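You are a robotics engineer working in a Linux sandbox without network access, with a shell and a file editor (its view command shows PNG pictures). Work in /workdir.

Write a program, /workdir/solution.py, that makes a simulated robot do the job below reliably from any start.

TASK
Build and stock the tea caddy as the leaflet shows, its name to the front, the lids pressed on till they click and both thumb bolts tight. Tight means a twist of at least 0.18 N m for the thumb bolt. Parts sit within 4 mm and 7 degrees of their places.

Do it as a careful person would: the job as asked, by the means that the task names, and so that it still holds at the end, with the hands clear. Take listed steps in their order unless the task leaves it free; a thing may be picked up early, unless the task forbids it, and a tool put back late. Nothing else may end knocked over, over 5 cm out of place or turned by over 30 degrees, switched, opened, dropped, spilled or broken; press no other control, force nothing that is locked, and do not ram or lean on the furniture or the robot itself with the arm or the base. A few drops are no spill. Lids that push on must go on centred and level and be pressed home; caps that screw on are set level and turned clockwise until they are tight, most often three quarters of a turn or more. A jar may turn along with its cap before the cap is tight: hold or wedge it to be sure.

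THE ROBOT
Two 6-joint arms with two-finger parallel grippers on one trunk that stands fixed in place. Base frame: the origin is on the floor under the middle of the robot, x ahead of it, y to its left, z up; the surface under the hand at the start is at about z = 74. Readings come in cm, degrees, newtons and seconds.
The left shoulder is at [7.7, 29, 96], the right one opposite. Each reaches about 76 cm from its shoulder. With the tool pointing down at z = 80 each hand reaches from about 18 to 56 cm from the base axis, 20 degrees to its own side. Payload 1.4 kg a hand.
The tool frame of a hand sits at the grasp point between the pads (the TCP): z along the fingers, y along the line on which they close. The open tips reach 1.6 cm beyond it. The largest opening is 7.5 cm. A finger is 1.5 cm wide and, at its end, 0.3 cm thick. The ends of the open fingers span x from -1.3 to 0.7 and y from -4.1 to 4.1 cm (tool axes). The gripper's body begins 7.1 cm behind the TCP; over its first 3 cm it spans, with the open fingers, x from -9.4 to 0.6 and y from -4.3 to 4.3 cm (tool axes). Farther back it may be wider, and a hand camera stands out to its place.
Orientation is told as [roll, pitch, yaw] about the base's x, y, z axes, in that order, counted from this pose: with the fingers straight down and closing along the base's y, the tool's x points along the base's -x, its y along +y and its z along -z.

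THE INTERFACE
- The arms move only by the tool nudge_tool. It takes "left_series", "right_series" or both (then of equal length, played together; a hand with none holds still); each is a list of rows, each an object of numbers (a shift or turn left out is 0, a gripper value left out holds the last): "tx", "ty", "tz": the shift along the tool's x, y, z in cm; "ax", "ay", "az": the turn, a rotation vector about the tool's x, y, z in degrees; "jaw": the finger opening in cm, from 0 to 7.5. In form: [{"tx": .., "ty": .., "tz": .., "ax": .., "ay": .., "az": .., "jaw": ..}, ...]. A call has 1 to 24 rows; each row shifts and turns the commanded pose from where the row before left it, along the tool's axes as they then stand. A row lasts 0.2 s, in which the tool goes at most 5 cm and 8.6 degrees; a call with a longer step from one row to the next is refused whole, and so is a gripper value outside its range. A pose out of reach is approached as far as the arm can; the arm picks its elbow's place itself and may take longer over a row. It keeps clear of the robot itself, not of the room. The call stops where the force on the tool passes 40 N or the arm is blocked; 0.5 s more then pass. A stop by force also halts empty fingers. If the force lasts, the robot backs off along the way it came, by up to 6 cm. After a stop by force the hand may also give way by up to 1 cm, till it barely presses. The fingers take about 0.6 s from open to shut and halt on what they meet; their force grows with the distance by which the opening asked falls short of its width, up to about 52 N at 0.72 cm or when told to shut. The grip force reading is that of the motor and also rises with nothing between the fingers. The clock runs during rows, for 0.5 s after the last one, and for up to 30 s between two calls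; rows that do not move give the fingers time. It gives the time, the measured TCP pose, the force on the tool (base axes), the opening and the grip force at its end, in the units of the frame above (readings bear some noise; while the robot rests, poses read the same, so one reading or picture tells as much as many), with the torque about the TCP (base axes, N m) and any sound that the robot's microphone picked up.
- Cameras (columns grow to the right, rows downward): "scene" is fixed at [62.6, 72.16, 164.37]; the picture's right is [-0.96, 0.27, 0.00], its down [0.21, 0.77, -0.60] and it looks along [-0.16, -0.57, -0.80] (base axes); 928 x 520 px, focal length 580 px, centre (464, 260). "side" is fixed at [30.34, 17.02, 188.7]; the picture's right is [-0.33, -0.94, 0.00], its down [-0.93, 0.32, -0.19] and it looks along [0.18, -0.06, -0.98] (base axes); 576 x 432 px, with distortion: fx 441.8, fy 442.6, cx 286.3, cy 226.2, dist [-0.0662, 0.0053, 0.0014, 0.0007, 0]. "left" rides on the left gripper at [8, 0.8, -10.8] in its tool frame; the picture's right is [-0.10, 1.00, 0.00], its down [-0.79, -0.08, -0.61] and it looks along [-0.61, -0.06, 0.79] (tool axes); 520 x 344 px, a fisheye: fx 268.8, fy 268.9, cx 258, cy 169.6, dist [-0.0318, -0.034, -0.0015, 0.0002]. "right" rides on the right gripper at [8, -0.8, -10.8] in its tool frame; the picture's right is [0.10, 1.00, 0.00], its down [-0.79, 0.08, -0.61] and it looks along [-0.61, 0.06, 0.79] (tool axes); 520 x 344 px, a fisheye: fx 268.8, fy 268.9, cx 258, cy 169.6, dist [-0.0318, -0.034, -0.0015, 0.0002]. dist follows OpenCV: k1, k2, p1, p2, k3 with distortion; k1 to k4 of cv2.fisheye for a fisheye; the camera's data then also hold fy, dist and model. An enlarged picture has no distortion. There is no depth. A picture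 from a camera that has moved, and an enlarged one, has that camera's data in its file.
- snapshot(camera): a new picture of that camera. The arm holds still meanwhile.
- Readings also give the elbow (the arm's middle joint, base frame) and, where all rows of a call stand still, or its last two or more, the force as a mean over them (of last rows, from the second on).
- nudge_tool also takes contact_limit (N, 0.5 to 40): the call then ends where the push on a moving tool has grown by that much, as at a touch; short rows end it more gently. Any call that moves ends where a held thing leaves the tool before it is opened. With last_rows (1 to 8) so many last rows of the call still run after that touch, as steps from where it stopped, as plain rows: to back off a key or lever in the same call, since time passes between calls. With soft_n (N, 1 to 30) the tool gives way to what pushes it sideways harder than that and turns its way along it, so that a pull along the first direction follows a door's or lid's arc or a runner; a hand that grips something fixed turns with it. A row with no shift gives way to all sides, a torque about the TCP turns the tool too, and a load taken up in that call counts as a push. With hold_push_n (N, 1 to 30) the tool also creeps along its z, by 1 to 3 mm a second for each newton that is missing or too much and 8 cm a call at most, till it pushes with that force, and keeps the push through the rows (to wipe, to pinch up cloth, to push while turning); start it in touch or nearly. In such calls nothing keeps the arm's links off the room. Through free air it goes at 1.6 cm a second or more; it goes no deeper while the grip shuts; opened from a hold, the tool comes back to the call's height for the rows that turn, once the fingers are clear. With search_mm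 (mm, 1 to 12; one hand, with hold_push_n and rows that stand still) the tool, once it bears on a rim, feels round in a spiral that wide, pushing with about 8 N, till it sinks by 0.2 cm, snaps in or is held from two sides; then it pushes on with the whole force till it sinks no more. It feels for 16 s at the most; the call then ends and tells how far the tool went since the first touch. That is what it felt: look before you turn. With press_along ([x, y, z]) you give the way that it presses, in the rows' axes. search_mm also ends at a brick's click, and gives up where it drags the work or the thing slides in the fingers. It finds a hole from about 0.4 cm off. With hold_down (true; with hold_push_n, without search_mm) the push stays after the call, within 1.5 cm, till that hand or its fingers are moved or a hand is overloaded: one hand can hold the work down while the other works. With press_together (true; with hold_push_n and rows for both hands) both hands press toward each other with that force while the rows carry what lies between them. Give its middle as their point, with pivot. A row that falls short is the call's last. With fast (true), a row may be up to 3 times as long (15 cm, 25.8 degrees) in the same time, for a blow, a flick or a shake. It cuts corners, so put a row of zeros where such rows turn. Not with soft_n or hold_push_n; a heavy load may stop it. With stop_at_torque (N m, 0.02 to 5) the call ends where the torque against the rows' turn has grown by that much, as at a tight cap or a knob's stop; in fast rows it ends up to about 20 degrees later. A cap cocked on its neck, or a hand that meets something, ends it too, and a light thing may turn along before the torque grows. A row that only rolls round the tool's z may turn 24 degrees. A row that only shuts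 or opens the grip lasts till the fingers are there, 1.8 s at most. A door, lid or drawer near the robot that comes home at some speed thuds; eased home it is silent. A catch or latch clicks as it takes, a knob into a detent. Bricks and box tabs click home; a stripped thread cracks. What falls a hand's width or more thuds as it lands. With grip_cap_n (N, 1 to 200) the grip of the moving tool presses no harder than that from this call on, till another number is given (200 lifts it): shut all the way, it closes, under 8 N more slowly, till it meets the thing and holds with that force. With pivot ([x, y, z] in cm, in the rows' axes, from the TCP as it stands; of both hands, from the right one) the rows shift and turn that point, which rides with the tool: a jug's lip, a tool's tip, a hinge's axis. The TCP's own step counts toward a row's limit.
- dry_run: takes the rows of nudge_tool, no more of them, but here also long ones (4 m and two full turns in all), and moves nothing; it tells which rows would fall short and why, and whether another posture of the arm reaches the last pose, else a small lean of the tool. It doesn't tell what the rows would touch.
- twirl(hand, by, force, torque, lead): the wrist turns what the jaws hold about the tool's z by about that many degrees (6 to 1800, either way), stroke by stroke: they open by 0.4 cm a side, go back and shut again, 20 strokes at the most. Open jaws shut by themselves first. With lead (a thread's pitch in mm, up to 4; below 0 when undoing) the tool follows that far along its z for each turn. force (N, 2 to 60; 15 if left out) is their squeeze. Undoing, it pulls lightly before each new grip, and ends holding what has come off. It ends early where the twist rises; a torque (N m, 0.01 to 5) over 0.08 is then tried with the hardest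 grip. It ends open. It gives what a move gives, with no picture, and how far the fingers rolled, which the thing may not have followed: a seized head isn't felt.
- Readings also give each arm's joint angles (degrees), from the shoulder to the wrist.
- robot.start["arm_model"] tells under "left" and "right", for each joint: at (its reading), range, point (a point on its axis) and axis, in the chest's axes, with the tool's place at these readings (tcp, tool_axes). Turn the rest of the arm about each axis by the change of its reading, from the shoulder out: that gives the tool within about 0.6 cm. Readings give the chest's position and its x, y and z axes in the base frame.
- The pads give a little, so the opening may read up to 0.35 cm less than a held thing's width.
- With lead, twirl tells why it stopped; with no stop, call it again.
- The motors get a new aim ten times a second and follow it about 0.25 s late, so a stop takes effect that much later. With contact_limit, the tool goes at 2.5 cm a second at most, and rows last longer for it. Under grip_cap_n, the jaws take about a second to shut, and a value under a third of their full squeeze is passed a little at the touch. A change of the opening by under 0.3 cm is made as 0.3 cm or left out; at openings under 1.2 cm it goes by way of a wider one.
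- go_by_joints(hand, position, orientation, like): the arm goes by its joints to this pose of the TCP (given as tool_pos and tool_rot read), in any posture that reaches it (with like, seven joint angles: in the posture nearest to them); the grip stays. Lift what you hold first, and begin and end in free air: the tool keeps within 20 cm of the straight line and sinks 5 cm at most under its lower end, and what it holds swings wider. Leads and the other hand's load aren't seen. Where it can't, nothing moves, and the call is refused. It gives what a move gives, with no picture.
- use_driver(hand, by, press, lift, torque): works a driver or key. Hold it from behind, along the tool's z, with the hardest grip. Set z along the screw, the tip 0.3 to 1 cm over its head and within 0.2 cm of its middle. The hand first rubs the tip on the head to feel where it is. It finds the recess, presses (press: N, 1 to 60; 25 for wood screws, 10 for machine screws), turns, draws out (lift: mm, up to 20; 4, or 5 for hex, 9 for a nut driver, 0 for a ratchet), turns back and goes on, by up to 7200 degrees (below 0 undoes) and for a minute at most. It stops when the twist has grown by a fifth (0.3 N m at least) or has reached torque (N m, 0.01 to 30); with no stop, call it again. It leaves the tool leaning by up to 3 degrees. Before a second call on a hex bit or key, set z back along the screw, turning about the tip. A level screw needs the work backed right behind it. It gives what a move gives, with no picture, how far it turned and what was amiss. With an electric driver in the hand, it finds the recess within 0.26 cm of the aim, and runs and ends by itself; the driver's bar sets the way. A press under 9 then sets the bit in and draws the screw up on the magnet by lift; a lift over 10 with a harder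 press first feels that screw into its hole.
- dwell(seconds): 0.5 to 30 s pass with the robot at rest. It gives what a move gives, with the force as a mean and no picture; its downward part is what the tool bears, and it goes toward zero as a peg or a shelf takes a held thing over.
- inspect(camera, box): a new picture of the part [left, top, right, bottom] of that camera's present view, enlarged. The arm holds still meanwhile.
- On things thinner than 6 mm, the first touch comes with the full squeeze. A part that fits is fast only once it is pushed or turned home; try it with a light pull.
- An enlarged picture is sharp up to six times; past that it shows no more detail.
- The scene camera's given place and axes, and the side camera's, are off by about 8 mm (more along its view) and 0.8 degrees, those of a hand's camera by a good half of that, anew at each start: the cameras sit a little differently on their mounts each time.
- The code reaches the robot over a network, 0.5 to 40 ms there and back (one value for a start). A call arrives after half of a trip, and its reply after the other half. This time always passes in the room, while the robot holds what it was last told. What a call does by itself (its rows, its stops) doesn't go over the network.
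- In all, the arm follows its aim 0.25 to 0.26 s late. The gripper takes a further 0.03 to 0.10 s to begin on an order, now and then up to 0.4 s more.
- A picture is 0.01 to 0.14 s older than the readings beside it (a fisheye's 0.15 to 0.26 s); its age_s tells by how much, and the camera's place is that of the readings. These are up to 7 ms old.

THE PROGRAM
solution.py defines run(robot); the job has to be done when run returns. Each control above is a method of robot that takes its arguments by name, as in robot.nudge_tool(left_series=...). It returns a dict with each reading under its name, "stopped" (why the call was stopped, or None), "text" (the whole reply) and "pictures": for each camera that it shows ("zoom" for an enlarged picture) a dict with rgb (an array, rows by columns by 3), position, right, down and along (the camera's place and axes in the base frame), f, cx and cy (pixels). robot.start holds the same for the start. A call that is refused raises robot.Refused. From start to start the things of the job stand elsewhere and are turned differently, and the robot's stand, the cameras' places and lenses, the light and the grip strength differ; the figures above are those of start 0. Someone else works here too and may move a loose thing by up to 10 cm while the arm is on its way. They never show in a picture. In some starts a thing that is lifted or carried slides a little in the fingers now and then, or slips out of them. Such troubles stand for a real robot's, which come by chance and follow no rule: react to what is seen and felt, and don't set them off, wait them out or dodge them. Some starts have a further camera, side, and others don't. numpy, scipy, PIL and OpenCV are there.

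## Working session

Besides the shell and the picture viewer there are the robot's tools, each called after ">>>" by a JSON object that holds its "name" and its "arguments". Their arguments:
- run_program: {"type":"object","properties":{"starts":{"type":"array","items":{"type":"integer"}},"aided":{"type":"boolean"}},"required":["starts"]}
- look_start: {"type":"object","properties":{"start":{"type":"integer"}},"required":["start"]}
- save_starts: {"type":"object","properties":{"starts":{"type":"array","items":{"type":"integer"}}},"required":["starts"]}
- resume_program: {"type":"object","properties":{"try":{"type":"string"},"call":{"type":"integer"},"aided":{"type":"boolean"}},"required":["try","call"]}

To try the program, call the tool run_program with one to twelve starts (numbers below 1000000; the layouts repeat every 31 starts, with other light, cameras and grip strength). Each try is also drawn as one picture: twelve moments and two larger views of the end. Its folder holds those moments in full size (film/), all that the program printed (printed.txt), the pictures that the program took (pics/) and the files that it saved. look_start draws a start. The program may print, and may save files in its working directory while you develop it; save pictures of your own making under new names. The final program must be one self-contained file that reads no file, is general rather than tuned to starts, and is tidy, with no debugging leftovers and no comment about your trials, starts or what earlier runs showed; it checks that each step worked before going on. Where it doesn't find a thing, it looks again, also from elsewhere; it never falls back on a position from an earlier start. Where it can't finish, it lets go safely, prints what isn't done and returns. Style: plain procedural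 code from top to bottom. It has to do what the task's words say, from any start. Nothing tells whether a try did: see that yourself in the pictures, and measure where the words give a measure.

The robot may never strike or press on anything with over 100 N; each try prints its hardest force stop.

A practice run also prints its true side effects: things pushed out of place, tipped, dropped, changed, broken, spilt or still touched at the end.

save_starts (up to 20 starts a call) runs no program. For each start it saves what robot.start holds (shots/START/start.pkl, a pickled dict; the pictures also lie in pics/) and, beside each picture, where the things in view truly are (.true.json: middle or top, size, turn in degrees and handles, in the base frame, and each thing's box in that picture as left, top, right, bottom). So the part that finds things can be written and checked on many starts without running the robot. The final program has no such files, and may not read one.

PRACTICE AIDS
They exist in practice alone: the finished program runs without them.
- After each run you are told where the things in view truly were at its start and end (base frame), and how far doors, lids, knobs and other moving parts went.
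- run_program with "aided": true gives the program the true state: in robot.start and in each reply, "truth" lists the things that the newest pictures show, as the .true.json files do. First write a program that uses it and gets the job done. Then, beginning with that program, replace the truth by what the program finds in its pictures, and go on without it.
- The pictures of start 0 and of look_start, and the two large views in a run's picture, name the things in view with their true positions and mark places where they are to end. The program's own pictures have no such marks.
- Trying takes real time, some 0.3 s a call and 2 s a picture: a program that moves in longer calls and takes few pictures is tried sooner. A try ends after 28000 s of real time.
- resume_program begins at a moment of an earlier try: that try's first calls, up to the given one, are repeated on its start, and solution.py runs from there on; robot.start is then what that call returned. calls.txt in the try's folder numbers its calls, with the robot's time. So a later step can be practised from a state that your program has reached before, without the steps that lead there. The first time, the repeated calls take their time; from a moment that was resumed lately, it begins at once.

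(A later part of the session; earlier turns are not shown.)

```bash
cd /workdir; cat src/e_motion.py src/f_find.py
```

```text
# ---------------------------------------------------------------- moving the arms

# How far each joint's command has to lead before friction lets the joint follow.
FRICTION = np.array([0.22, 0.85, 0.52, 0.35, 0.36, 0.3])


class Dropped(Exception):
    """The held thing has left the fingers."""


def grips(hand, thing):
    """Whether the fingers stand as far apart as the thing is wide."""
    width = GRIPS[thing["kind"]][0]
    return max(width - 0.5, 0.08) < hand["opening"] < width + (0.8 if thing["kind"] == "tray" else 0.4)


def nudge(hand, rows, **options):
    """Plays rows on one hand. False if the arm was stopped or fell short."""
    reply = call("nudge_tool", **{hand["side"] + "_series": rows}, **options)
    stopped = reply["stopped"] or "out of reach" in reply["text"]
    if stopped or "hold_push_n" in options:
        hand.update(aim=hand["on"]["read"], adrift=True)
    if hand["holds"] and not grips(hand, hand["holds"]):
        raise Dropped
    return not stopped


def rows_through(start, poses, pace):
    rows = []
    for pose in poses:
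        step = between(start, pose)
        count = int(max(1, np.ceil(norm(step[:3]) / 4.9), np.ceil(norm(step[3:]) / 8.4 / pace)))
        for i in range(count):
            shift = rot(step[3:] * i / count).T @ step[:3]
            rows.append(dict(zip(("tx", "ty", "tz", "ax", "ay", "az"), map(float, np.r_[shift, step[3:]] / count))))
        start = pose
    return rows


def send(hand, poses, jaw=None, **options):
    """Commands the poses, a row each. False if the arm was stopped or fell short."""
    rows = rows_through(hand["aim"], poses, 3 if options.get("fast") else 1)
    if jaw is not None:
        rows[0]["jaw"] = float(np.clip(jaw, 0, 7.5))
    hand["aim"] = poses[-1]
    return all(nudge(hand, rows[first:first + 24], **options) for first in range(0, len(rows), 24))


def drive(hand, path, touching=False, jaw=None, repeats=2, **options):
    """Takes the hand through these true poses, leading each joint by its friction. False if it doesn't get there.

    Unless it is touching something, where the joints come to rest also tells where the command really lies.
    """
    side, arm = hand["side"], hand["on"]
    q = start = arm["q"]
    way, poses = np.zeros(6), []
    for T in path:
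        target = np.clip(joints_for(hand, T), LOWEST, HIGHEST)
        moving = np.abs(target - q) > 0.08
        way, q = np.where(moving, np.sign(target - q), way), np.where(moving, target, q)
        poses.append(forward(np.clip(q + way * FRICTION, LOWEST - 0.9, HIGHEST + 0.9), side))
    if not send(hand, poses + poses[-1:], jaw, **options):
        return False
    if touching:
        return True
    miss = (forward(q, side) - arm["read"])[:3, 3]
    far = norm(miss) > 0.9
    if far and unit(miss) @ STATE["reply"][side + "_ft_force"] < -9:
        return False
    trust = 0.9 if far or hand["adrift"] else 0.7 if norm(q - start) > 15 else 0.45
    hand.update(aim=forward(inverse(hand["aim"], side) + trust * (arm["q"] - q), side), adrift=far)
    if far and repeats:
        return drive(hand, line(hand["T"], path[-1]), repeats=repeats - 1)
    return norm((hand["T"] - path[-1])[:3, 3]) < 1.5


def line(A, B, step=1.0, turn=4.0):
    """Poses on the straight way from A to B."""
    motion = between(A, B)
    count = int(max(1, np.ceil(norm(motion[:3]) / step), np.ceil(norm(motion[3:]) / turn)))
    return [A @ screw(motion * (i + 1) / count) for i in range(count)]


def settle(hand, T, points=((0, 0, 0),), within=0.08, tries=4):
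    """Corrects the hand till these points (in its frame) are where they would be with the hand at T.

    False if something keeps it from there.
    """
    for _ in range(tries):
        if norm((carry(hand["T"], points) - carry(T, points)) * [1, 1, 0.4]).max() < within:
            break
        if not drive(hand, line(hand["T"], T)):
            return False
    return True


def press(hand, force, rows=3, **options):
    """Pushes straight down with this force."""
    nudge(hand, [{"tz": 0.0}] * rows, hold_push_n=force, press_along=(-hand["T"][2, :3]).tolist(), **options)


def set_jaw(hand, opening, **options):
    send(hand, [hand["aim"]], opening, **options)


def swing(hand, A, B, step=3.5):
    """Poses from A to B on an arc round the arm's foot, easing in and out."""
    foot, ends = FOOT * [1, SIDE[hand["side"]], 0], []
    for T in (A, B):
        out, (yaw, tilt, roll) = T[:3, 3] - foot, tool_angles(T)
        ends.append(np.array([norm(out[:2]), heading(out), out[2], wrap(yaw - heading(out)), tilt, roll]))
    change = ends[1] - ends[0]
    length = norm([change[0], np.radians(change[1]) * max(ends[0][0], ends[1][0]), change[2]])
    count = int(max(length / step, norm([change[1] + change[3], change[4], change[5]]) / 6.5)) + 3
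    speed = np.minimum(np.minimum(np.arange(count), np.arange(count)[::-1]) + 0.6, 2)
    poses = []
    for part in np.cumsum(speed) / speed.sum():
        radius, turn, z, yaw, tilt, roll = ends[0] + part * change
        poses.append(tool(foot + rot([0, 0, turn]) @ [radius, 0, z], turn + yaw, tilt, roll))
    return poses


# ---------------------------------------------------------------- finding things

GRID_STEP = 0.8
GRID = np.stack(np.meshgrid(np.arange(12, 92, GRID_STEP), np.arange(-72, 76, GRID_STEP), [TABLE], indexing="ij"),
                -1)[:, :, 0]


def likeness(a, b):
    """How alike two colours are (0 to 1), going more by hue than by brightness."""
    d = np.log(np.asarray(a) + 0.06) - np.log(np.asarray(b) + 0.06)
    return np.exp(-0.5 * (((d[..., 0] - d[..., 1]) / 0.17) ** 2 + ((d[..., 2] - d[..., 1]) / 0.27) ** 2
                          + (d.mean(-1) / 0.45) ** 2))


def with_riders(thing):
    return [thing] + [rider for other in STATE["things"] if other["on"] is thing for rider in with_riders(other)]


def base_of(thing):
    """The thing that this one stands in, or itself."""
    return base_of(thing["on"]) if thing["on"] and thing["on"]["kind"] != "hand" else thing


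def corners_of(thing, grow=0.0):
    model = thing["shape"]
    return carry(thing["T"], list(itertools.product(*zip(model["low"] - grow, model["high"] + grow))))


def colour_fit(view, group, scene):
    """How well the picture has the things' colours, how well the table's round them, and how much of them shows."""
    eye = view["camera"]["T"][:3, 3]
    corners = np.vstack([corners_of(thing, 1.2) for thing in group])
    low, high = corners.min(0), corners.max(0)
    P = low + (high - low) * np.random.default_rng(0).random((900, 3))
    uv, rays = project(view, P), unit(P - eye)
    paint, owner = render(group + scene, eye, rays)
    like = likeness(sample(view["image"], uv[None])[0], paint)
    usable = in_picture(view, uv) & np.isfinite(like)
    on_it, round_it = usable & (owner >= 0) & (owner < len(group)), usable & (owner < 0)
    whole = cast(group, eye, rays)[1] >= 0
    return (like[on_it].sum() / max(on_it.sum(), 1), like[round_it].sum() / max(round_it.sum(), 1),
            on_it.sum() / max(whole.sum(), 1))


def mark_of(thing):
    """The point of a thing round which a picture shows most of its colour."""
    height = thing["shape"]["high"][2]
    return np.array({"stand": (0, 5.5, 0.75 * height), "sugar": (0, 0, height)}.get(thing["kind"], (0, 0, 0.4 * height)))


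def patches(view, thing, scene, near):
    """Places on the table where the picture has a patch of the thing's colour and size, with the patch's heading."""
    model, eye = thing["shape"], view["camera"]["T"][:3, 3]
    size = model["high"] - model["low"]
    white = thing["kind"] == "sugar"
    P = GRID + UP * mark_of(thing)[2]
    uv = project(view, P)
    image = sample(view["image"], uv)
    free = in_picture(view, uv) & (norm(GRID - near[0]) < near[1] + size[0] if near else True)
    free[free] = cast(scene, eye, unit(P[free] - eye))[1] < 0
    like = (free * likeness(image, 0.85 * np.array(COLOUR[model["solids"][0]["colour"]]))).astype(np.float32)
    if white:
        # On the white table this carton stands out only by its bright top.
        level = cv2.morphologyEx(image.mean(-1), cv2.MORPH_CLOSE, np.ones((3, 3)))
        ring = cv2.dilate(level, cv2.circle(np.zeros((15, 15), np.uint8), (7, 7), 7, 1))
        like *= np.clip((level - cv2.blur(ring, (3, 3))) / 0.15 + 0.2, 0, 1)
    half = int((size[:2].max() / 2 + 4.5) / GRID_STEP)
    offsets = GRID_STEP * np.stack(np.meshgrid(*[np.arange(-half, half + 1)] * 2, [0], indexing="ij"), -1)[:, :, 0]
    yaws = np.arange(0, 180, 10) if size[0] > 1.5 * size[1] else [0]
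    scores = []
    for yaw in yaws:
        beyond = (np.abs(offsets @ rot([0, 0, yaw])) - size / 2).max(-1)
        core, rim = beyond < 0.3, (beyond > 2.5) & (beyond < 4.2)
        scores.append(cv2.filter2D(like, -1, (core / core.sum() - rim / rim.sum()).astype(np.float32)))
    best, spots = np.max(scores, axis=0), []
    while len(spots) < (8 if white else 5) and best.max() > 0.07:
        at = np.unravel_index(best.argmax(), best.shape)
        spots.append((GRID[at], yaws[np.argmax([score[at] for score in scores])] if len(yaws) > 1 else None))
        best[norm(GRID - GRID[at]) < max(4, 0.4 * size[0])] = 0
    return spots


def guesses(view, thing, scene, near):
    """Poses at which the thing's edges roughly show in the view, with a score for each."""
    found_poses, symmetry = [], thing["shape"]["symmetry"]
    members = [(inv(thing["T"]) @ rider["T"], rider["shape"]) for rider in with_riders(thing)]
    shifts = np.array([(x, y, 0) for x in np.arange(-3.6, 3.7, 0.6) for y in np.arange(-3.6, 3.7, 0.6)])
    for spot, yaw in patches(view, thing, scene, near):
        blur = int(np.clip(round(0.3 * view["focal"][0] / norm(spot - view["camera"]["T"][:3, 3])), 1, 5))
        tried = []
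        for turn in np.arange(0, max(symmetry, 1), 15) if yaw is None else yaw + np.array([-5, 0, 5]):
            T = spin(turn, spot) @ frame(mark_of(thing) * [-1, -1, 0])
            group = [dict(T=T @ local, shape=model) for local, model in members]
            found = edges(view, group, group + scene)
            amount = found["weight"].sum()
            if amount > 2:
                found = thinned(found, 70)
                score = agreement(view, found, edge_points(group, found) + shifts[:, None], blur)
                tried.append((score.max(), amount, frame(shifts[score.argmax()]) @ T))
        tried.sort(key=lambda guess: -guess[0] * guess[1] ** 0.5)
        found_poses += [(score, T) for score, _, T in tried[:2 if symmetry == 360 else 1]]
    return found_poses


def try_pose(thing, T, view, scene):
    """Fits the thing to the view from about T. Gives how much the picture then looks like it (0 to 1)."""
    group = with_riders(thing)
    put(thing, T, None, sliding(1.0, 6 if thing["shape"]["symmetry"] else 0))
    seek([view], group, group + scene)
    tally = fit([view], group, group + scene, (4, 3))
    colour, table, shown = colour_fit(view, group, scene)
    return support(tally) * min(colour / 0.45, 1) * min(table / 0.55, 1) * min(shown / 0.7, 1)


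def find(thing, views):
    """Looks for a thing: where it was, then round there, or anywhere if it is new. True if it is found."""
    group = with_riders(thing)
    scene, before = whole_scene(group), remember()
    best, after, near = 0.72, None, (thing["T"][:3, 3], 13) if thing["known"] else None
    if near and views:
        view = max(views, key=lambda view: edges(view, group, group + scene)["weight"].sum())
        if try_pose(thing, thing["T"], view, scene) > 0.62:
            after = remember()
        recall(before)
    ranked = [] if after else [(*guess, view) for view in views for guess in guesses(view, thing, scene, near)]
    for _, T, view in sorted(ranked, key=lambda guess: -guess[0])[:4]:
        score = try_pose(thing, T, view, scene)
        if score > best:
            best, after = score, remember()
        recall(before)
        if best > 0.85:
            break
    if after:
        recall(after)
        for member in group:
            member.update(known=True, lost=False)
    return bool(after)


def backdrop(but=()):
    """The things that stand where they were last seen."""
    return [thing for thing in known(but) if not base_of(thing)["lost"] and base_of(thing)["on"] is None]


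def register(view, but=()):
    """Fits the standing things to a new view, and marks those that are gone. False if the view would not fit."""
    things, scene, before, camera = backdrop(but), whole_scene(), remember(), view["camera"]
    if not things:
        return False
    tries = []
    for nudged in (False, True) if camera["on"]["on"] else (False,):
        for thing in things:
            if thing["on"] is None:
                loosen(thing, sliding(0.05, 0.2) * (8 if nudged else 1 if camera["on"]["on"] else 0))
        if nudged:
            loosen(camera["on"]["on"], 2 * LOOK_DOUBT)
        seek([view], things, scene)
        tally = fit([view], things, scene)
        tries.append((support(tally) - 0.08 * nudged, tally, remember()))
        recall(before)
        if support(tally) > 0.7:
            break
    score, tally, after = max(tries, key=lambda attempt: attempt[0])
    if tally[1, ..., 0].sum() < 10 or score < 0.48:
        return False
    recall(after)
    camera["placed"] = True
    for thing, borne, due in zip(things, *tally[:, 0, :, 0]):
        if thing["on"] is None and due > 10 and borne < 0.25 * due:
            thing["lost"] = True
    return True


def calibrate_camera(hand, views):
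    """Finds where a hand's camera sits from the outline of the open fingers in its pictures."""
    fingers = [new_body("fingers", np.eye(4), hand, shape=finger_shape(hand["opening"]))]
    before, tries = remember(), []
    for view in views:
        seek([view], fingers, fingers)
        tries.append((support(fit(views, fingers, fingers, (4, 3, 3))), remember()))
        recall(before)
    score, after = max(tries, key=lambda attempt: attempt[0])
    recall(after)
    return score
```

```bash
cd /workdir; cat src/g_plan.py src/h_look.py
```

```text
# ---------------------------------------------------------------- planning grips and routes

# For each part: its width between the fingers, how low on it the fingertips go, and the places along it to hold.
GRIPS = {"long divider": (0.5, 1.1, (0, -3, 3, -6, 6, -9, 9)), "short divider": (0.5, 1.1, (-2.6, 2.6, -3.4, 3.4)),
         "lid": (1.8, 1.3, (0,)), "post": (2.2, 7.2, (0,)), "bar": (3.4, 0.45, (0, -3, 3, -6, 6)),
         "bolt": (2.6, BOLT_LENGTH + 0.2, (0,)), **{kind: (5.1, 3.1, (0, -1.2)) for kind in CARTONS},
         **{kind: (5.1, 5.4, (0,)) for kind in TINS + ("beaker",)}, "tray": (1.1, FLOOR + 0.5, (0,))}
# Where a square grip has no room: how far aside, aslant and askew the hand may come, for the fingers to right the part.
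ODD_GRIPS = {"bar": [(0.7 * i, -slant * i, 0) for slant in (0, 6, 11) for i in (-1, 1)],
             **{kind: [(0, 0, skew) for skew in (-10, 10, -18, 18)] for kind in CARTONS}}
PAD = np.array([-0.2, 0, 0.8])
HOVER = 0.7
SIGHT_LINE = np.c_[np.linspace((8, 0, -10.8), (1.5, 0, 1.5), 12), np.full(12, 0.5)]


def grip_pose(tilt, along, tips):
    """The hand's pose in a part's frame."""
    G = tool((along, 0, 0), 0, tilt) @ frame(-PAD)
    return raised(G, tips - carry(G, [p for s in FINGER[:4] for p in finger_section(s, 0, 1)])[:, 2].min())


def is_stock(thing):
    return thing["kind"] in CARTONS + TINS + ("beaker",)


def wide_opening(thing):
    return min(GRIPS[thing["kind"]][0] + 2.4, 7.5)


def loose_opening(thing):
    return max(GRIPS[thing["kind"]][0] + 0.6, 1.6)


@functools.lru_cache(64)
def gripper_points(opening):
    """Points on the gripper, each with the room that it needs round it."""
    points = []
    for z in np.r_[1.65:-3.2:-0.45, -3.2:-6.4:-1.0]:
        back, front, thick = [np.interp(-z, [-s[0] for s in FINGER], [s[i] for s in FINGER]) for i in (1, 2, 3)]
        room = 0.08 + 0.06 * (1.65 - z)
        for part in np.linspace(0, 1, int((front - back) / (0.4 + room)) + 2):
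            points += [(back + part * (front - back), sign * (opening / 2 + y), z, room)
                       for sign in (-1, 1) for y in (0, 0.3 + part * (thick - 0.3))]
    points += [(x, y, z, 1.0) for x in np.linspace(-9.4, 0.6, 7) for y in np.linspace(-4.3, 4.3, 6) for z in (-7.1, -9)]
    points += [(x, y, z, 2.4) for x, z in ((8, -10.8), (8, -12.5), (4, -12.5)) for y in (-0.8, 0.8)]
    return np.array(points + [(-4.4, 0, -14, 4.8), (-4.4, 0, -18, 5.5)])


def clearance(poses, points, scene):
    """The least room, up to 2.5 cm, between the points (carried through the poses) and the table or the things."""
    P, room = np.vstack([carry(T, points[:, :3]) for T in poses]), np.tile(points[:, 3], len(poses))
    least = min(2.5, (P[:, 2] - TABLE - room).min())
    for thing in scene:
        Q, model = carry(inv(thing["T"]), P), thing["shape"]
        near = np.maximum(model["low"] - Q, Q - model["high"]).max(1) - room < least
        for solid in model["solids"] if near.any() else ():
            gap = (Q[near] @ solid["normals"].T - solid["limits"]).max(1)
            if solid["radius"]:
                gap = np.maximum(gap, norm(Q[near, :2] - solid["centre"]) - solid["radius"])
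            least = min(least, (gap - room[near]).min())
    return least


def strain(hand, T):
    """How awkward a pose is for the arm; infinite if it is out of reach or nearly so."""
    q = joints_for(hand, T)
    room = np.minimum(q - LOWEST, HIGHEST - q) * [1, 1, 0.45, 1, 1, 1]
    return (4 / room ** 1.5).sum() * 3 + abs(q[5]) / 300 if room.min() > 3 else np.inf


def stance(hand, poses, rise, opening, scene):
    """The best of these hand poses to come down on from rise above, with its cost."""
    options = [(strain(hand, T), T) for T in poses]
    options = [(max(cost, strain(hand, raised(T, rise))), T) for cost, T in options if cost < np.inf]
    points, best = gripper_points(opening), (np.inf, None)
    for cost, T in sorted(options, key=lambda option: option[0]):
        if cost >= best[0]:
            break
        # The arm shuns the plate by its readings, which differ from where it really is.
        shunned = dict(PLATE, T=T @ inv(forward(joints_for(hand, T), hand["side"])))
        if (clearance([raised(T, 2)], SIGHT_LINE, [PLATE]) > 0
                and clearance([raised(T, height) for height in (0, 1, 2.5, rise)], points, scene + [shunned]) > 0):
            cost += 0.6 * max(0, 1 - clearance([raised(T, 2)], points, scene))
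            cost += max(0, 0.7 - clearance([T], points[points[:, 2] < -3], [PLATE, shunned]))
            best = min(best, (cost, T), key=lambda option: option[0])
    return best


def alike(thing, T):
    """The poses that come to the same for this thing."""
    return [T @ spin(turn) for turn in range(0, 360, thing["shape"]["symmetry"] or 15)]


def nearby(T, but):
    return [thing for thing in known(but) if np.min(norm(corners_of(thing) - T[:3, 3])) < 34]


def pick_stance(hand, thing, T, sunk, G):
    rise = max(sunk + 1.5, thing["shape"]["high"][2] - GRIPS[thing["kind"]][1] + 1.5)
    return stance(hand, [pose @ G for pose in alike(thing, T)], rise, wide_opening(thing),
                  nearby(T, [thing]) + [dict(T=T, shape=thing["shape"])])


def place_stance(hand, thing, T, sunk, G):
    """Like stance, but it may let go of a part a little early where the fingers have no room; gives that too."""
    for early in (0, 0.6, 1.2, 1.7) if sunk > 2 and is_stock(thing) else (0,):
        cost, H = stance(hand, [raised(pose, early) @ G for pose in alike(thing, T)], sunk + HOVER + 1 - early,
                         loose_opening(thing), nearby(T, [thing]))
        if H is not None:
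            return cost + 0.5 * early, H, early
    return np.inf, None, 0


def plan_move(thing, start, end, failed=()):
    """The cheapest way to take a thing in one go from start to end, each a (pose, depth).

    Gives its cost, and the hand and its pose for the grip. Grips like the failed ones cost more.
    """
    width, tips, places = GRIPS[thing["kind"]]
    best = dict(cost=np.inf)
    grips = sorted((abs(tilt - 10) / 35 + abs(along) / (2 if width > 5 else 9), tilt, along)
                   for tilt in range(-30, 70, 5) for along in places)
    for (cost, tilt, along), hand in itertools.product(grips, STATE["hands"].values()):
        foot = FOOT * [1, SIDE[hand["side"]], 1]
        if cost >= best["cost"] or max(norm((T[:3, 3] - foot)[:2]) for T, _ in (start, end)) > 74 + abs(along):
            continue
        G, placing = grip_pose(tilt, along, tips), None
        for aside, slant, skew in [(0, 0, 0)] + ODD_GRIPS.get(thing["kind"], []):
            odd = frame((0, aside, tips + 0.045 * abs(slant)), rot([slant, 0, skew])) @ frame(-tips * UP)
            total = cost + abs(aside) / 4 + abs(slant) / 20 + abs(skew) / 15
            taking, H = pick_stance(hand, thing, *start, odd @ G) if total < best["cost"] else (np.inf, None)
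            if total + taking < best["cost"]:
                placing = placing or place_stance(hand, thing, *end, G)
                total += taking + placing[0] + sum(
                    np.exp(-norm(between(H, move["H"]) / np.repeat([3, 15], 3))) for move in failed)
                if total < best["cost"]:
                    best = dict(cost=total, hand=hand, H=H, end=placing[1], thing=thing)
    return best


def free_spots(thing):
    """Free places on the table to put a thing down for the other hand, the handiest first."""
    others = known([thing])
    spots = np.array([(x, y, TABLE) for x in np.arange(STATE["front"] + 3.5, things_of("tray")[0]["T"][0, 3] + 6, 2)
                      for y in np.arange(-36, 37, 2)])
    room = np.full(len(spots), 9.0)
    for other in others:
        Q, model = carry(inv(other["T"]), spots), other["shape"]
        room = np.minimum(room, norm((Q - np.clip(Q, model["low"], model["high"]))[:, :2]))
    far = np.maximum(*[norm((spots - FOOT * [1, sign, 1])[:, :2]) for sign in (-1, 1)])
    merit = room - 0.8 * np.maximum(far - 46, 0) - np.maximum(28 - spots[:, 0], 0)
    merit[room < thing["shape"]["high"][0] + 2.2] = -np.inf
    chosen = []
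    while len(chosen) < 6 and merit.max() > -np.inf:
        chosen.append(spots[merit.argmax()])
        merit[norm(spots - chosen[-1]) < 5] = -np.inf
    return chosen


def within_reach(hand, T, most_x=np.inf):
    """The pose drawn in toward the arm's foot as far as it has to be."""
    inward = unit((FOOT * [1, SIDE[hand["side"]], 1] - T[:3, 3]) * [1, 1, 0])
    for pull in range(30):
        drawn = frame(pull * inward) @ T
        if drawn[0, 3] < most_x and joint_room(joints_for(hand, drawn)) > 2:
            return drawn
    return T


def route(hand, goal):
    """The lowest way to the goal that is clear: up, round in front of the leaflet, and down."""
    held, start = hand["holds"], hand["T"]
    points = gripper_points(hand["opening"])
    if held:
        surface = carry(held["local"], outline(held["shape"], np.array([50.0, 0, 0]), 0.8)[0])
        points = np.r_[points, np.c_[surface, np.full(len(surface), 0.3)]]
    scene = known(with_riders(held) if held else ()) + [STATE["hands"][OTHER[hand["side"]]], PLATE]
    tray = things_of("tray")[0]
    most_x = tray["T"][0, 3] + 9 if tray["known"] else np.inf
    best = (-np.inf, None)
    for height in np.arange(min(start[2, 3], goal[2, 3]), 114, 2):
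        above = [raised(T, max(0, height - T[2, 3])) for T in (start, goal)]
        ends = [within_reach(hand, T) for T in above]
        inner = [within_reach(hand, T, most_x) for T in ends]
        across = (line(ends[0], inner[0], 3) + [within_reach(hand, T, most_x) for T in swing(hand, *inner)]
                  + line(inner[1], ends[1], 3))
        up, down = line(start, ends[0], 2) + ends[:1], ends[1:] + line(ends[1], goal, 2)
        if min(joint_room(joints_for(hand, T)) for T in across) > 0:
            room = min(clearance(ends[:1] + across, points, scene), clearance(up + down, points, scene) + 1.6)
            best = max(best, (room, up + across + down), key=lambda option: option[0])
            if room > 1.3:
                break
    return best[1]


# ---------------------------------------------------------------- looking round

# Poses of the left hand (mirrored for the right) from which its camera overlooks the table: place, yaw, tilt.
LOOKOUTS = (((22, 44, 104), 15, 15), ((30, 36, 102), -50, 33), ((33, 17, 98), -15, 5), ((38, 38, 96), 20, 15))
SEARCH_ORDER = ("tray", "bar", "long rack", "short rack", "stand", "creamer", "cocoa", "beaker", "black tea",
                "green tea", "camomile", "coffee", "sugar", "lid", "post")


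def lookout(hand, number):
    (x, y, z), yaw, tilt = LOOKOUTS[number]
    return tool((x, y * SIDE[hand["side"]], z), yaw * SIDE[hand["side"]], tilt)


def travel(hand, goal, jaw=None):
    hand["parked"] = None
    path = route(hand, goal)
    return path is not None and drive(hand, path, jaw=jaw)


def missing(kinds=SEARCH_ORDER):
    return [thing for kind in kinds for thing in things_of(kind)
            if thing["on"] is None and (thing["lost"] or not thing["known"])]


def search(views):
    """Fits the known things to new views, and looks in them for the things that are missing."""
    tray = things_of("tray")[0]
    if not tray["known"] and not find(tray, views):
        return
    views = [view for view in views if register(view)]
    for thing in missing():
        find(thing, views)


def fixed_views():
    return [take_view(name) for name in STATE["cameras"] if name not in SIDE]


def survey(kinds=SEARCH_ORDER, least=1):
    """Looks over the table from the lookouts (at least so many) till no thing of these kinds is missing."""
    hands = [hand for hand in STATE["hands"].values() if not hand["holds"]]
    for count in range(2 * len(LOOKOUTS)):
        views = []
        for hand in hands:
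            travel(hand, frame((0, 0, -3 * (count // len(LOOKOUTS)))) @ lookout(hand, count % len(LOOKOUTS)), 7.5)
        for hand in hands:
            camera = STATE["cameras"][hand["side"]]
            earlier = camera["whole"]
            views.append(take_view(hand["side"]))
            if not camera.get("calibrated"):
                camera["calibrated"] = calibrate_camera(hand, [earlier, views[-1]]) > 0.65
        search(views + (fixed_views() if count < 2 else []))
        if count + 1 >= least and not missing(kinds):
            return True
    return False


def relocate(kinds):
    """Looks for lost things of these kinds, first with the cameras where they are. True if none is left missing."""
    if missing(kinds):
        search([take_view(name) for name in STATE["cameras"]])
    return not missing(kinds) or survey(kinds)


def arm_line(hand, T):
    """Points along an arm, from its shoulder to its fingertips, with the hand at T."""
    points = np.r_[linkage(joints_for(hand, T))[0] * [1, SIDE[hand["side"]], 1], [T[:3, 3]]]
    return np.linspace(points[:-1], points[1:], 6).reshape(-1, 3)


def park(hand, goals=()):
    """Takes a hand out of the other's way to its goals; if there is room, to where its camera watches the tray."""
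    mine, other = arm_line(hand, lookout(hand, 1)), STATE["hands"][OTHER[hand["side"]]]
    number = 1 if all(norm(mine[:, None] - arm_line(other, raised(T, 6))).min() > 17 for T in goals) else 0
    if hand["parked"] != number and travel(hand, lookout(hand, number), 7.5):
        hand["parked"] = number
        search([take_view(hand["side"])])


def side_views(hand, focus):
    """Enlarged pictures of these points from the two other cameras that see most of them."""
    scene, ranked = whole_scene(), []
    for name, camera in STATE["cameras"].items():
        eye = camera["T"][:3, 3]
        if name != hand["side"] and camera["placed"] and (name not in SIDE or STATE["hands"][name]["parked"] == 1):
            depth, owner = cast(scene, eye, unit(focus - eye))[:2]
            open_view = (depth > norm(focus - eye) - 4) & in_picture(camera["whole"], project(camera["whole"], focus))
            open_view &= np.array(["rows" in scene[k] and scene[k]["kind"] != "hand" or k < 0 for k in owner])
            if open_view.mean() > 0.3:
                ranked.append((open_view.mean() + 0.1 * (name in SIDE), name, focus[open_view]))
    views = [take_view(name, shown) for _, name, shown in sorted(ranked, key=lambda option: -option[0])[:2]]
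    return [view for view in views if view]


def focus_on(thing):
    """Points that fill the room round what shows of a thing; of a held one, round its lower part."""
    corners = corners_of(thing, 1.0)
    focus = corners[0] + np.random.default_rng(0).random((80, 3)) @ (corners[[4, 2, 1]] - corners[0])
    if thing["on"] and thing["on"]["kind"] == "hand":
        focus[:, 2] = np.minimum(focus[:, 2], thing["T"][2, 3] + 5) - 1
    else:
        focus[:, 2] = np.maximum(focus[:, 2], thing["T"][2, 3] + thing["sunk"])
    return focus


def look(hand, thing, doubts, about=None, from_side=False, base=None, jolted=False):
    """Measures a thing (with its base, if given) in new pictures, and gives how well it is borne out.

    Of two doubts about its pose, the wider one is believed only if the pictures then fit well and clearly better;
    more readily if the thing was jolted. A side view that does not agree is left out.
    """
    views, group = [take_view(hand["side"])], [member for member in with_riders(base or thing) if member["known"]]
    if from_side or edges(views[0], group, whole_scene())["weight"].sum() < 20:
        views += side_views(hand, focus_on(thing))
    views = [view for view in views if register(view, group) or view is views[0]]
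    own = [member is thing for member in group].index(True)
    scene, before = whole_scene(), remember()
    while True:
        needed = likely = -1
        for doubt in doubts:
            loosen(group[0], doubt, about)
            seek(views, group, scene)
            tally = fit(views, group, scene)
            borne = min(support(tally), support(tally[:, :, own]) + 0.1 if tally[1, :, own, 0].sum() > 8 else 1)
            each = [support(tally[:, k]) if tally[1, k, :, 0].sum() > 3 else 1 for k in range(len(views))]
            score = (borne + min(borne, min(each) + 0.15)) / 2
            colour = colour_fit(views[0], group, whole_scene(group))[0]
            if score > needed and colour >= likely:
                best, sides, after, likely = borne, each[1:], remember(), 0.7 * colour
                needed = max(score + 0.12, 0.58) if jolted else max(score + 0.2, 0.66)
            recall(before)
            if score > 0.64:
                break
        if min(sides, default=1) > 0.35:
            recall(after)
            return best
        views.pop(1 + int(np.argmin(sides)))
```

```bash
cd /workdir; cat src/i_handle.py
```

```text
# ---------------------------------------------------------------- picking up and putting down

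def foot_points(thing):
    """The corners of a thing's underside, in its own frame; of a round thing, two points on its axis."""
    low, high = thing["shape"]["low"], thing["shape"]["high"]
    if not thing["shape"]["symmetry"]:
        return np.array([0 * UP, 2 * UP])
    return np.array([(x, y, 0) for x in (low[0], high[0]) for y in (low[1], high[1])])


def is_long(thing):
    """Whether a thing's ends may lie outside the close view of a hand's camera."""
    return thing["kind"] in ("bar", "long divider")


def play(thing, shift, turn, tip=0.0):
    """The doubt about a thing that may have shifted and turned a little."""
    return np.array([shift, shift, shift if tip else 0, tip, tip, turn if thing["shape"]["symmetry"] else 0])


def sight(hand, thing):
    """Measures a thing that the hand has come to. False if it isn't where it was."""
    base, before, T = base_of(thing), remember(), thing["T"]
    if base is not thing:
        loosen(thing, play(thing, 0.05, 0.3, 0.5))
    if look(hand, thing, [play(base, 0.2, 1), play(base, 2, 10)], None, is_long(thing), base) > 0.48:
        return norm(between(T, thing["T"]) / np.repeat([1.5, 10], 3)) < 1
    recall(before)
    base["lost"] = True
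    return False


def take_hold(hand, thing):
    """Shuts the fingers on a thing, which then rides with the hand. False if they don't close on it."""
    set_jaw(hand, 0, grip_cap_n=30 if is_stock(thing) else 200)
    if not grips(hand, thing):
        return False
    if thing["on"]:
        loosen(base_of(thing), sliding(0.15, 0.5))
    # The fingers square the thing up and centre it between them.
    local = inv(hand["T"]) @ thing["T"]
    if thing["shape"]["symmetry"]:
        across = local[:3, np.abs(local[1, :2]).argmax()]
        turn = np.cross(across * np.sign(across[1]), [0, 1, 0])
    else:
        turn = np.cross(local[:3, 2], unit(local[:3, 2] * [1, 0, 1]))
    local = frame(PAD, rot(np.degrees(turn))) @ frame(-PAD) @ local
    local[1, 3] = np.sign(local[1, 3]) * TRAY_WALL if thing["kind"] == "tray" else 0
    put(thing, hand["T"] @ local, hand, np.array([0.15, 0.1, 0.15, 0.7, 1.2, 0.7]), hand["T"] @ frame(PAD))
    hand["holds"] = thing
    return True


def put_in(thing, seat):
    put(thing, seat_pose(seat), seat["on"], play(thing, 0.05, 0.4))
    thing["sunk"] = seat["sunk"]


def let_go(hand, seat):
    """Opens the fingers a little, draws them off and looks whether the thing sits in the seat."""
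    thing, hand["holds"] = hand["holds"], None
    set_jaw(hand, loose_opening(thing))
    put_in(thing, seat)
    drive(hand, line(hand["T"], raised(hand["T"], thing["shape"]["high"][2] - GRIPS[thing["kind"]][1] + 2)))
    return is_seated(hand, thing, seat)


def is_seated(hand, thing, seat):
    """Looks whether a thing that should be in this seat is there."""
    doubts = [play(thing, 0.07, 0.5, 0.7), play(thing, 0.6, 6, 6.0)] if seat["sunk"] else [play(thing, 0.3, 3)]
    borne = look(hand, thing, doubts, None, is_long(thing), jolted=not is_stock(thing))
    seated = borne > (0.28 if is_stock(thing) else 0.35) and max(off_seat(thing, seat)) < 0.35
    if seated and seat["sunk"]:
        put_in(thing, seat)
    return seated or not seat["sunk"]


def measure_held(hand, slip, from_side, jolted=False):
    """Measures how the held thing sits in the fingers, and where the things round it are."""
    thing = hand["holds"]
    doubts = [slip * np.array([0.2, 0.04, 0.2, 0.4, 2.5, 0.4]), np.array([0.8, 0.1, 0.8, 1, 8, 1])]
    about = frame(carry(hand["T"], PAD), hand["T"][:3, :3] @ rot([0, -held_tilt(hand), 0]))
    return look(hand, thing, doubts, about, from_side or is_long(thing), jolted=jolted)


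def held_tilt(hand):
    """By how much the fingers are tilted against the held thing's upright."""
    up = hand["holds"]["local"][:3, 2]
    return np.degrees(np.arctan2(up[0], -up[2]))


def pick(move):
    """Picks a thing up as planned, and lifts it clear."""
    hand, thing, H = move["hand"], move["thing"], move["H"]
    G, clear = inv(thing["T"]) @ H, thing["shape"]["high"][2] - GRIPS[thing["kind"]][1]
    park(STATE["hands"][OTHER[hand["side"]]], [H, move["end"]])
    if base_of(thing)["lost"] or norm(between(thing["T"] @ G, H)[:3]) > 2:
        return False
    for height in (clear + 6, clear + 1):
        above = within_reach(hand, raised(thing["T"] @ G, height))
        moved = travel(hand, above, wide_opening(thing)) if height > clear + 1 else drive(hand, line(hand["T"], above))
        if not (moved and sight(hand, thing)):
            return False
    H = thing["T"] @ G
    settle(hand, raised(H, clear + 0.6), within=0.15, tries=2)
    drive(hand, line(raised(H, clear + 0.6), H, 0.7))
    settle(hand, H, within=0.15, tries=3)
    if norm(between(H, hand["T"])[:3]) > 0.45 or not take_hold(hand, thing):
        set_jaw(hand, wide_opening(thing))
        drive(hand, line(hand["T"], raised(H, clear + 1)))
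        return False
    rise = thing["sunk"] + 1.5 + np.clip(TABLE - corners_of(thing)[:, 2].min(), 0, 4)
    drive(hand, line(hand["T"], within_reach(hand, raised(hand["T"], rise)), 0.7))
    measure_held(hand, 1, False)
    return True


def seat_pose(seat):
    return seat["on"]["T"] @ seat["local"] if seat["on"] else seat["local"]


def held_at(hand, seat, height):
    """The hand's pose that has the held thing so high over its seat."""
    return raised(seat_pose(seat), height) @ inv(hand["holds"]["local"])


def off_seat(thing, seat):
    """How far a thing's underside is off its seat: sideways, and up."""
    feet = foot_points(thing)
    off = carry(thing["T"], feet) - carry(seat_pose(seat), feet)
    return norm(off[:, :2]).max(), off[:, 2].mean()


def click_home(hand):
    """Presses a lid till it is heard to snap in."""
    for force in (10, 18, 28):
        if "snap" not in STATE["heard"] and "click" not in STATE["heard"]:
            press(hand, force, 6)
    return "snap" in STATE["heard"] or "click" in STATE["heard"]


def touched(seat):
    """Allows for the push that a part may have given to what its seat is in."""
    if seat["on"]:
        loosen(base_of(seat["on"]), sliding(0.2, 0.7))


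def insert(hand, seat, early):
    """Lines the held thing up over its seat and lets it down till it is early cm short of home."""
    thing, sunk = hand["holds"], seat["sunk"]
    feet, entered = foot_points(thing), max(sunk - 0.9, early)
    within = max(sunk - 0.45, entered + 0.35)
    for _ in range(5):
        for _ in range(3):
            free = settle(hand, held_at(hand, seat, sunk + 0.4), carry(thing["local"], feet), 0.07, 5)
            measure_held(hand, 0.3 if free else 1, sunk > 0, not free)
            if off_seat(thing, seat)[0] < (0.12 if sunk else 0.4):
                break
        if off_seat(thing, seat)[0] < 0.4:
            STATE["heard"] = ""
            drive(hand, line(held_at(hand, seat, sunk + 0.4), held_at(hand, seat, entered), 0.35), True)
            if off_seat(thing, seat)[1] > within:
                press(hand, 8, search_mm=4)
                touched(seat)
                measure_held(hand, 1, True, True)
            aside, height = off_seat(thing, seat)
            if aside < 0.5 and -0.5 < height < within:
                drive(hand, line(held_at(hand, seat, max(height, early)), held_at(hand, seat, early or -0.4), 0.5), True)
                touched(seat)
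                if click_home(hand) if thing["kind"] == "lid" and sunk else off_seat(thing, seat)[1] < early + 0.35:
                    return True
        drive(hand, line(hand["T"], raised(hand["T"], max(sunk + 1.2 - off_seat(thing, seat)[1], 0.5))))
        touched(seat)
        measure_held(hand, 1, True, True)
    return False


def carry_to(hand, seat):
    """Brings the held thing over a seat. Gives the seat turned as the thing will sit, and how early to let go."""
    thing = hand["holds"]
    for _ in range(3):
        _, H, early = place_stance(hand, thing, seat_pose(seat), seat["sunk"], inv(thing["local"]))
        if H is None:
            break
        seat = dict(seat, local=seat["local"] @ inv(seat_pose(seat)) @ raised(H, -early) @ thing["local"])
        arrived = travel(hand, within_reach(hand, held_at(hand, seat, seat["sunk"] + 2.2)))
        measure_held(hand, 1, seat["sunk"] > 0, not arrived)
        if arrived and (seat["on"] is None or sight(hand, seat["on"])):
            return seat, early
        if seat["on"] and not relocate([base_of(seat["on"])["kind"]]):
            break
    return None, 0


def place(hand, seat):
    """Puts the held thing into a seat and looks whether it is in. If it won't go in, it stays in the hand."""
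    seat, early = carry_to(hand, seat)
    return seat is not None and insert(hand, seat, early) and let_go(hand, seat)


def way_stations(thing, seats):
    """Seats where a thing can be left for a new grip."""
    kind = thing["kind"]
    if kind in ("long divider", "short divider", "bolt"):
        holder, places, sunk = HOLDERS[kind]
        spots = [seat for seat in seats if seat["kind"] == kind]
        spots += [dict(on=things_of(holder)[0], local=local, sunk=sunk) for local in places if kind != "bolt"]
        return [spot for spot in spots
                if all(norm((other["T"] - seat_pose(spot))[:2, 3]) > 1.5 for other in things_of(kind))]
    turn = heading(things_of("tray")[0]["T"][:, 0])
    return [dict(on=None, local=spin(turn, spot), sunk=0) for spot in free_spots(thing)]


def choose_move(seat, seats, failed):
    """The next move toward filling a seat, straight there or to a way station."""
    end = (seat_pose(seat), seat["sunk"])
    things = [thing for thing in known() if thing["kind"] == seat["kind"] and not thing["done"] and not thing["lost"]]
    moves = [dict(plan_move(thing, (thing["T"], thing["sunk"]), end, failed), seat=seat) for thing in things]
    for thing in things:
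        for spot in way_stations(thing, seats):
            stop, extra = (seat_pose(spot), spot["sunk"]), 1.2 if spot["sunk"] else 0.6
            if spot is not seat and min(move["cost"] for move in moves) > 2.4:
                move = plan_move(thing, (thing["T"], thing["sunk"]), stop, failed)
                if move["cost"] < np.inf:
                    moves.append(dict(move, cost=move["cost"] + extra + plan_move(thing, stop, end)["cost"], seat=spot))
    return min(moves, key=lambda move: move["cost"], default=dict(cost=np.inf))


def set_down(hand, origin):
    """Gets rid of a thing that would not go into its seat: back where it came from, or else onto the table."""
    thing = hand["holds"]
    for seat in [origin] + [dict(on=None, local=frame(spot), sunk=0) for spot in free_spots(thing)]:
        if hand["holds"]:
            place(hand, seat)


def find_dropped(hand, seats):
    """Looks where a thing has got to that slipped out: into one of these seats, or onto the table."""
    thing, hand["holds"] = hand["holds"], None
    T = thing["T"]
    set_jaw(hand, 7.5)
    drive(hand, line(hand["T"], within_reach(hand, raised(hand["T"], 4))))
    for seat in seats:
        if norm((seat_pose(seat) - T)[:2, 3]) < 3:
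            pose = min(alike(thing, seat_pose(seat)), key=lambda pose: norm(between(pose, T)[3:]))
            put(thing, pose, seat["on"], play(thing, 0.1, 1))
            thing["sunk"] = seat["sunk"]
            if look(hand, thing, [play(thing, 0.2, 2, 1.0)], None, True) > 0.5:
                return
    put(thing, spin(heading(T[:, 0]), (*T[:2, 3], TABLE)), None, sliding(3, 20))
    thing.update(sunk=0, lost=True)


def plan_drag(thing):
    """How to draw a carton in: the hand, its pose with the shut fingertips on the carton's top, and the shift."""
    hand = STATE["hands"]["left" if thing["T"][1, 3] > 0 else "right"]
    top, scene = raised(thing["T"], thing["shape"]["high"][2])[:3, 3], known([thing])
    out = unit((top - FOOT * [1, SIDE[hand["side"]], 1]) * [1, 1, 0])
    surface = outline(thing["shape"], 50 * UP, 1.0)[0]
    for length, aside in itertools.product((12, 8, 5), (0, 20, -20, 40, -40)):
        shift = rot([0, 0, aside]) @ out * -length
        swept = line(raised(thing["T"], 1), raised(frame(shift) @ thing["T"], 1))
        if clearance(swept, np.c_[surface, np.full(len(surface), 0.6)], scene) > 0:
            for along in np.arange(0.8, -2, -0.4):
                poses = [tool(top + along * out, heading(out), tilt) @ spin(roll) @ frame(-FINGER[0][0] * UP)
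                         for tilt in range(40, 75, 5) for roll in (0, 45, -45, 75, -75)]
                H = stance(hand, [T for T in poses if stance(hand, [frame(shift) @ T], 2, 0, scene)[1] is not None],
                           2, 0, scene)[1]
                if H is not None:
                    return hand, H, shift
    return None


def drag(thing):
    """Draws a carton that is too far off for a grip toward the robot. False if no finger gets onto it."""
    plan = plan_drag(thing)
    if plan:
        hand, H, shift = plan
        start = thing["T"][:3, 3]
        park(STATE["hands"][OTHER[hand["side"]]], [H])
        if travel(hand, within_reach(hand, raised(H, 3)), 0) and sight(hand, thing):
            H = frame(thing["T"][:3, 3] - start) @ H
            settle(hand, raised(H, 1), within=0.2)
            press(hand, 2, 6)
            start = hand["T"]
            rows = rows_through(start, line(start, frame(shift) @ start, 0.6), 1)[:24]
            nudge(hand, rows, hold_push_n=2, press_along=(-start[2, :3]).tolist())
            put(thing, frame((hand["T"] - start)[:3, 3] * [1, 1, 0]) @ thing["T"], None, sliding(1, 10))
            drive(hand, line(hand["T"], raised(hand["T"], 4)))
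            thing["lost"] = True
    return bool(plan)


def sits_in(thing, seat):
    """Whether a thing that has been put down is where the seat wants it."""
    return not thing["lost"] and thing["on"] is seat["on"] and any(
        max(off_seat(thing, dict(seat, local=local))) < 0.35 for local in alike(thing, seat["local"]))


def fill(seat, seats):
    """Brings a part of the right kind into the seat. False if that can't be done."""
    failed, kind = [], seat["kind"]
    for _ in range(8):
        relocate([kind, "tray"] + [HOLDERS[kind][0]] if kind in HOLDERS else [kind, "tray"])
        move = choose_move(seat, seats, failed)
        if move["cost"] == np.inf:
            if kind in CARTONS and not missing([kind]) and drag(things_of(kind)[0]):
                continue
            return False
        hand, thing = move["hand"], move["thing"]
        origin = dict(on=thing["on"], local=thing["local"], sunk=thing["sunk"])
        try:
            placed = pick(move) and place(hand, move["seat"])
            if hand["holds"]:
                set_down(hand, origin)
        except Dropped:
            find_dropped(hand, [origin, move["seat"]])
            placed = kind != "lid" and sits_in(thing, move["seat"])
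        if placed and move["seat"] is seat:
            thing["done"] = True
            return True
        if hand["holds"]:
            return False
        failed += [] if placed else [move]
    return False


def all_seats():
    """Where the parts go, in the leaflet's order: on what, in which pose there, and how deep that sits."""
    tray = things_of("tray")[0]
    rows = [("long divider", tray, frame((0, 0, FLOOR)), RIM - FLOOR)]
    rows += [("short divider", tray, spin(90, (x, 0, FLOOR)), RIM - FLOOR) for x in (-PITCH, 0, PITCH)]
    for y, kinds in ((-PITCH / 2, CARTONS), (PITCH / 2, TINS + ("beaker",))):
        rows += [(kind, tray, frame(((i - 1.5) * PITCH, y, FLOOR)), RIM - FLOOR) for i, kind in enumerate(kinds)]
    rows += [("lid", things_of(kind)[0], frame((0, 0, TIN_HEIGHT - 0.65)), 0.65) for kind in TINS]
    rows += [("post", tray, frame((x, 0, SOCKET_FLOOR)), RIM - SOCKET_FLOOR) for x in (-SOCKET, SOCKET)]
    rows += [("bar", tray, frame((0, 0, BAR_LEVEL)), BAR_RECESS)]
    rows += [("bolt", tray, frame((x, 0, THREAD_LEVEL)), BAR_LEVEL + BAR_HEIGHT - THREAD_LEVEL)
             for x in (-SOCKET, SOCKET)]
    return [dict(kind=kind, on=on, local=local, sunk=sunk) for kind, on, local, sunk in rows]
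```

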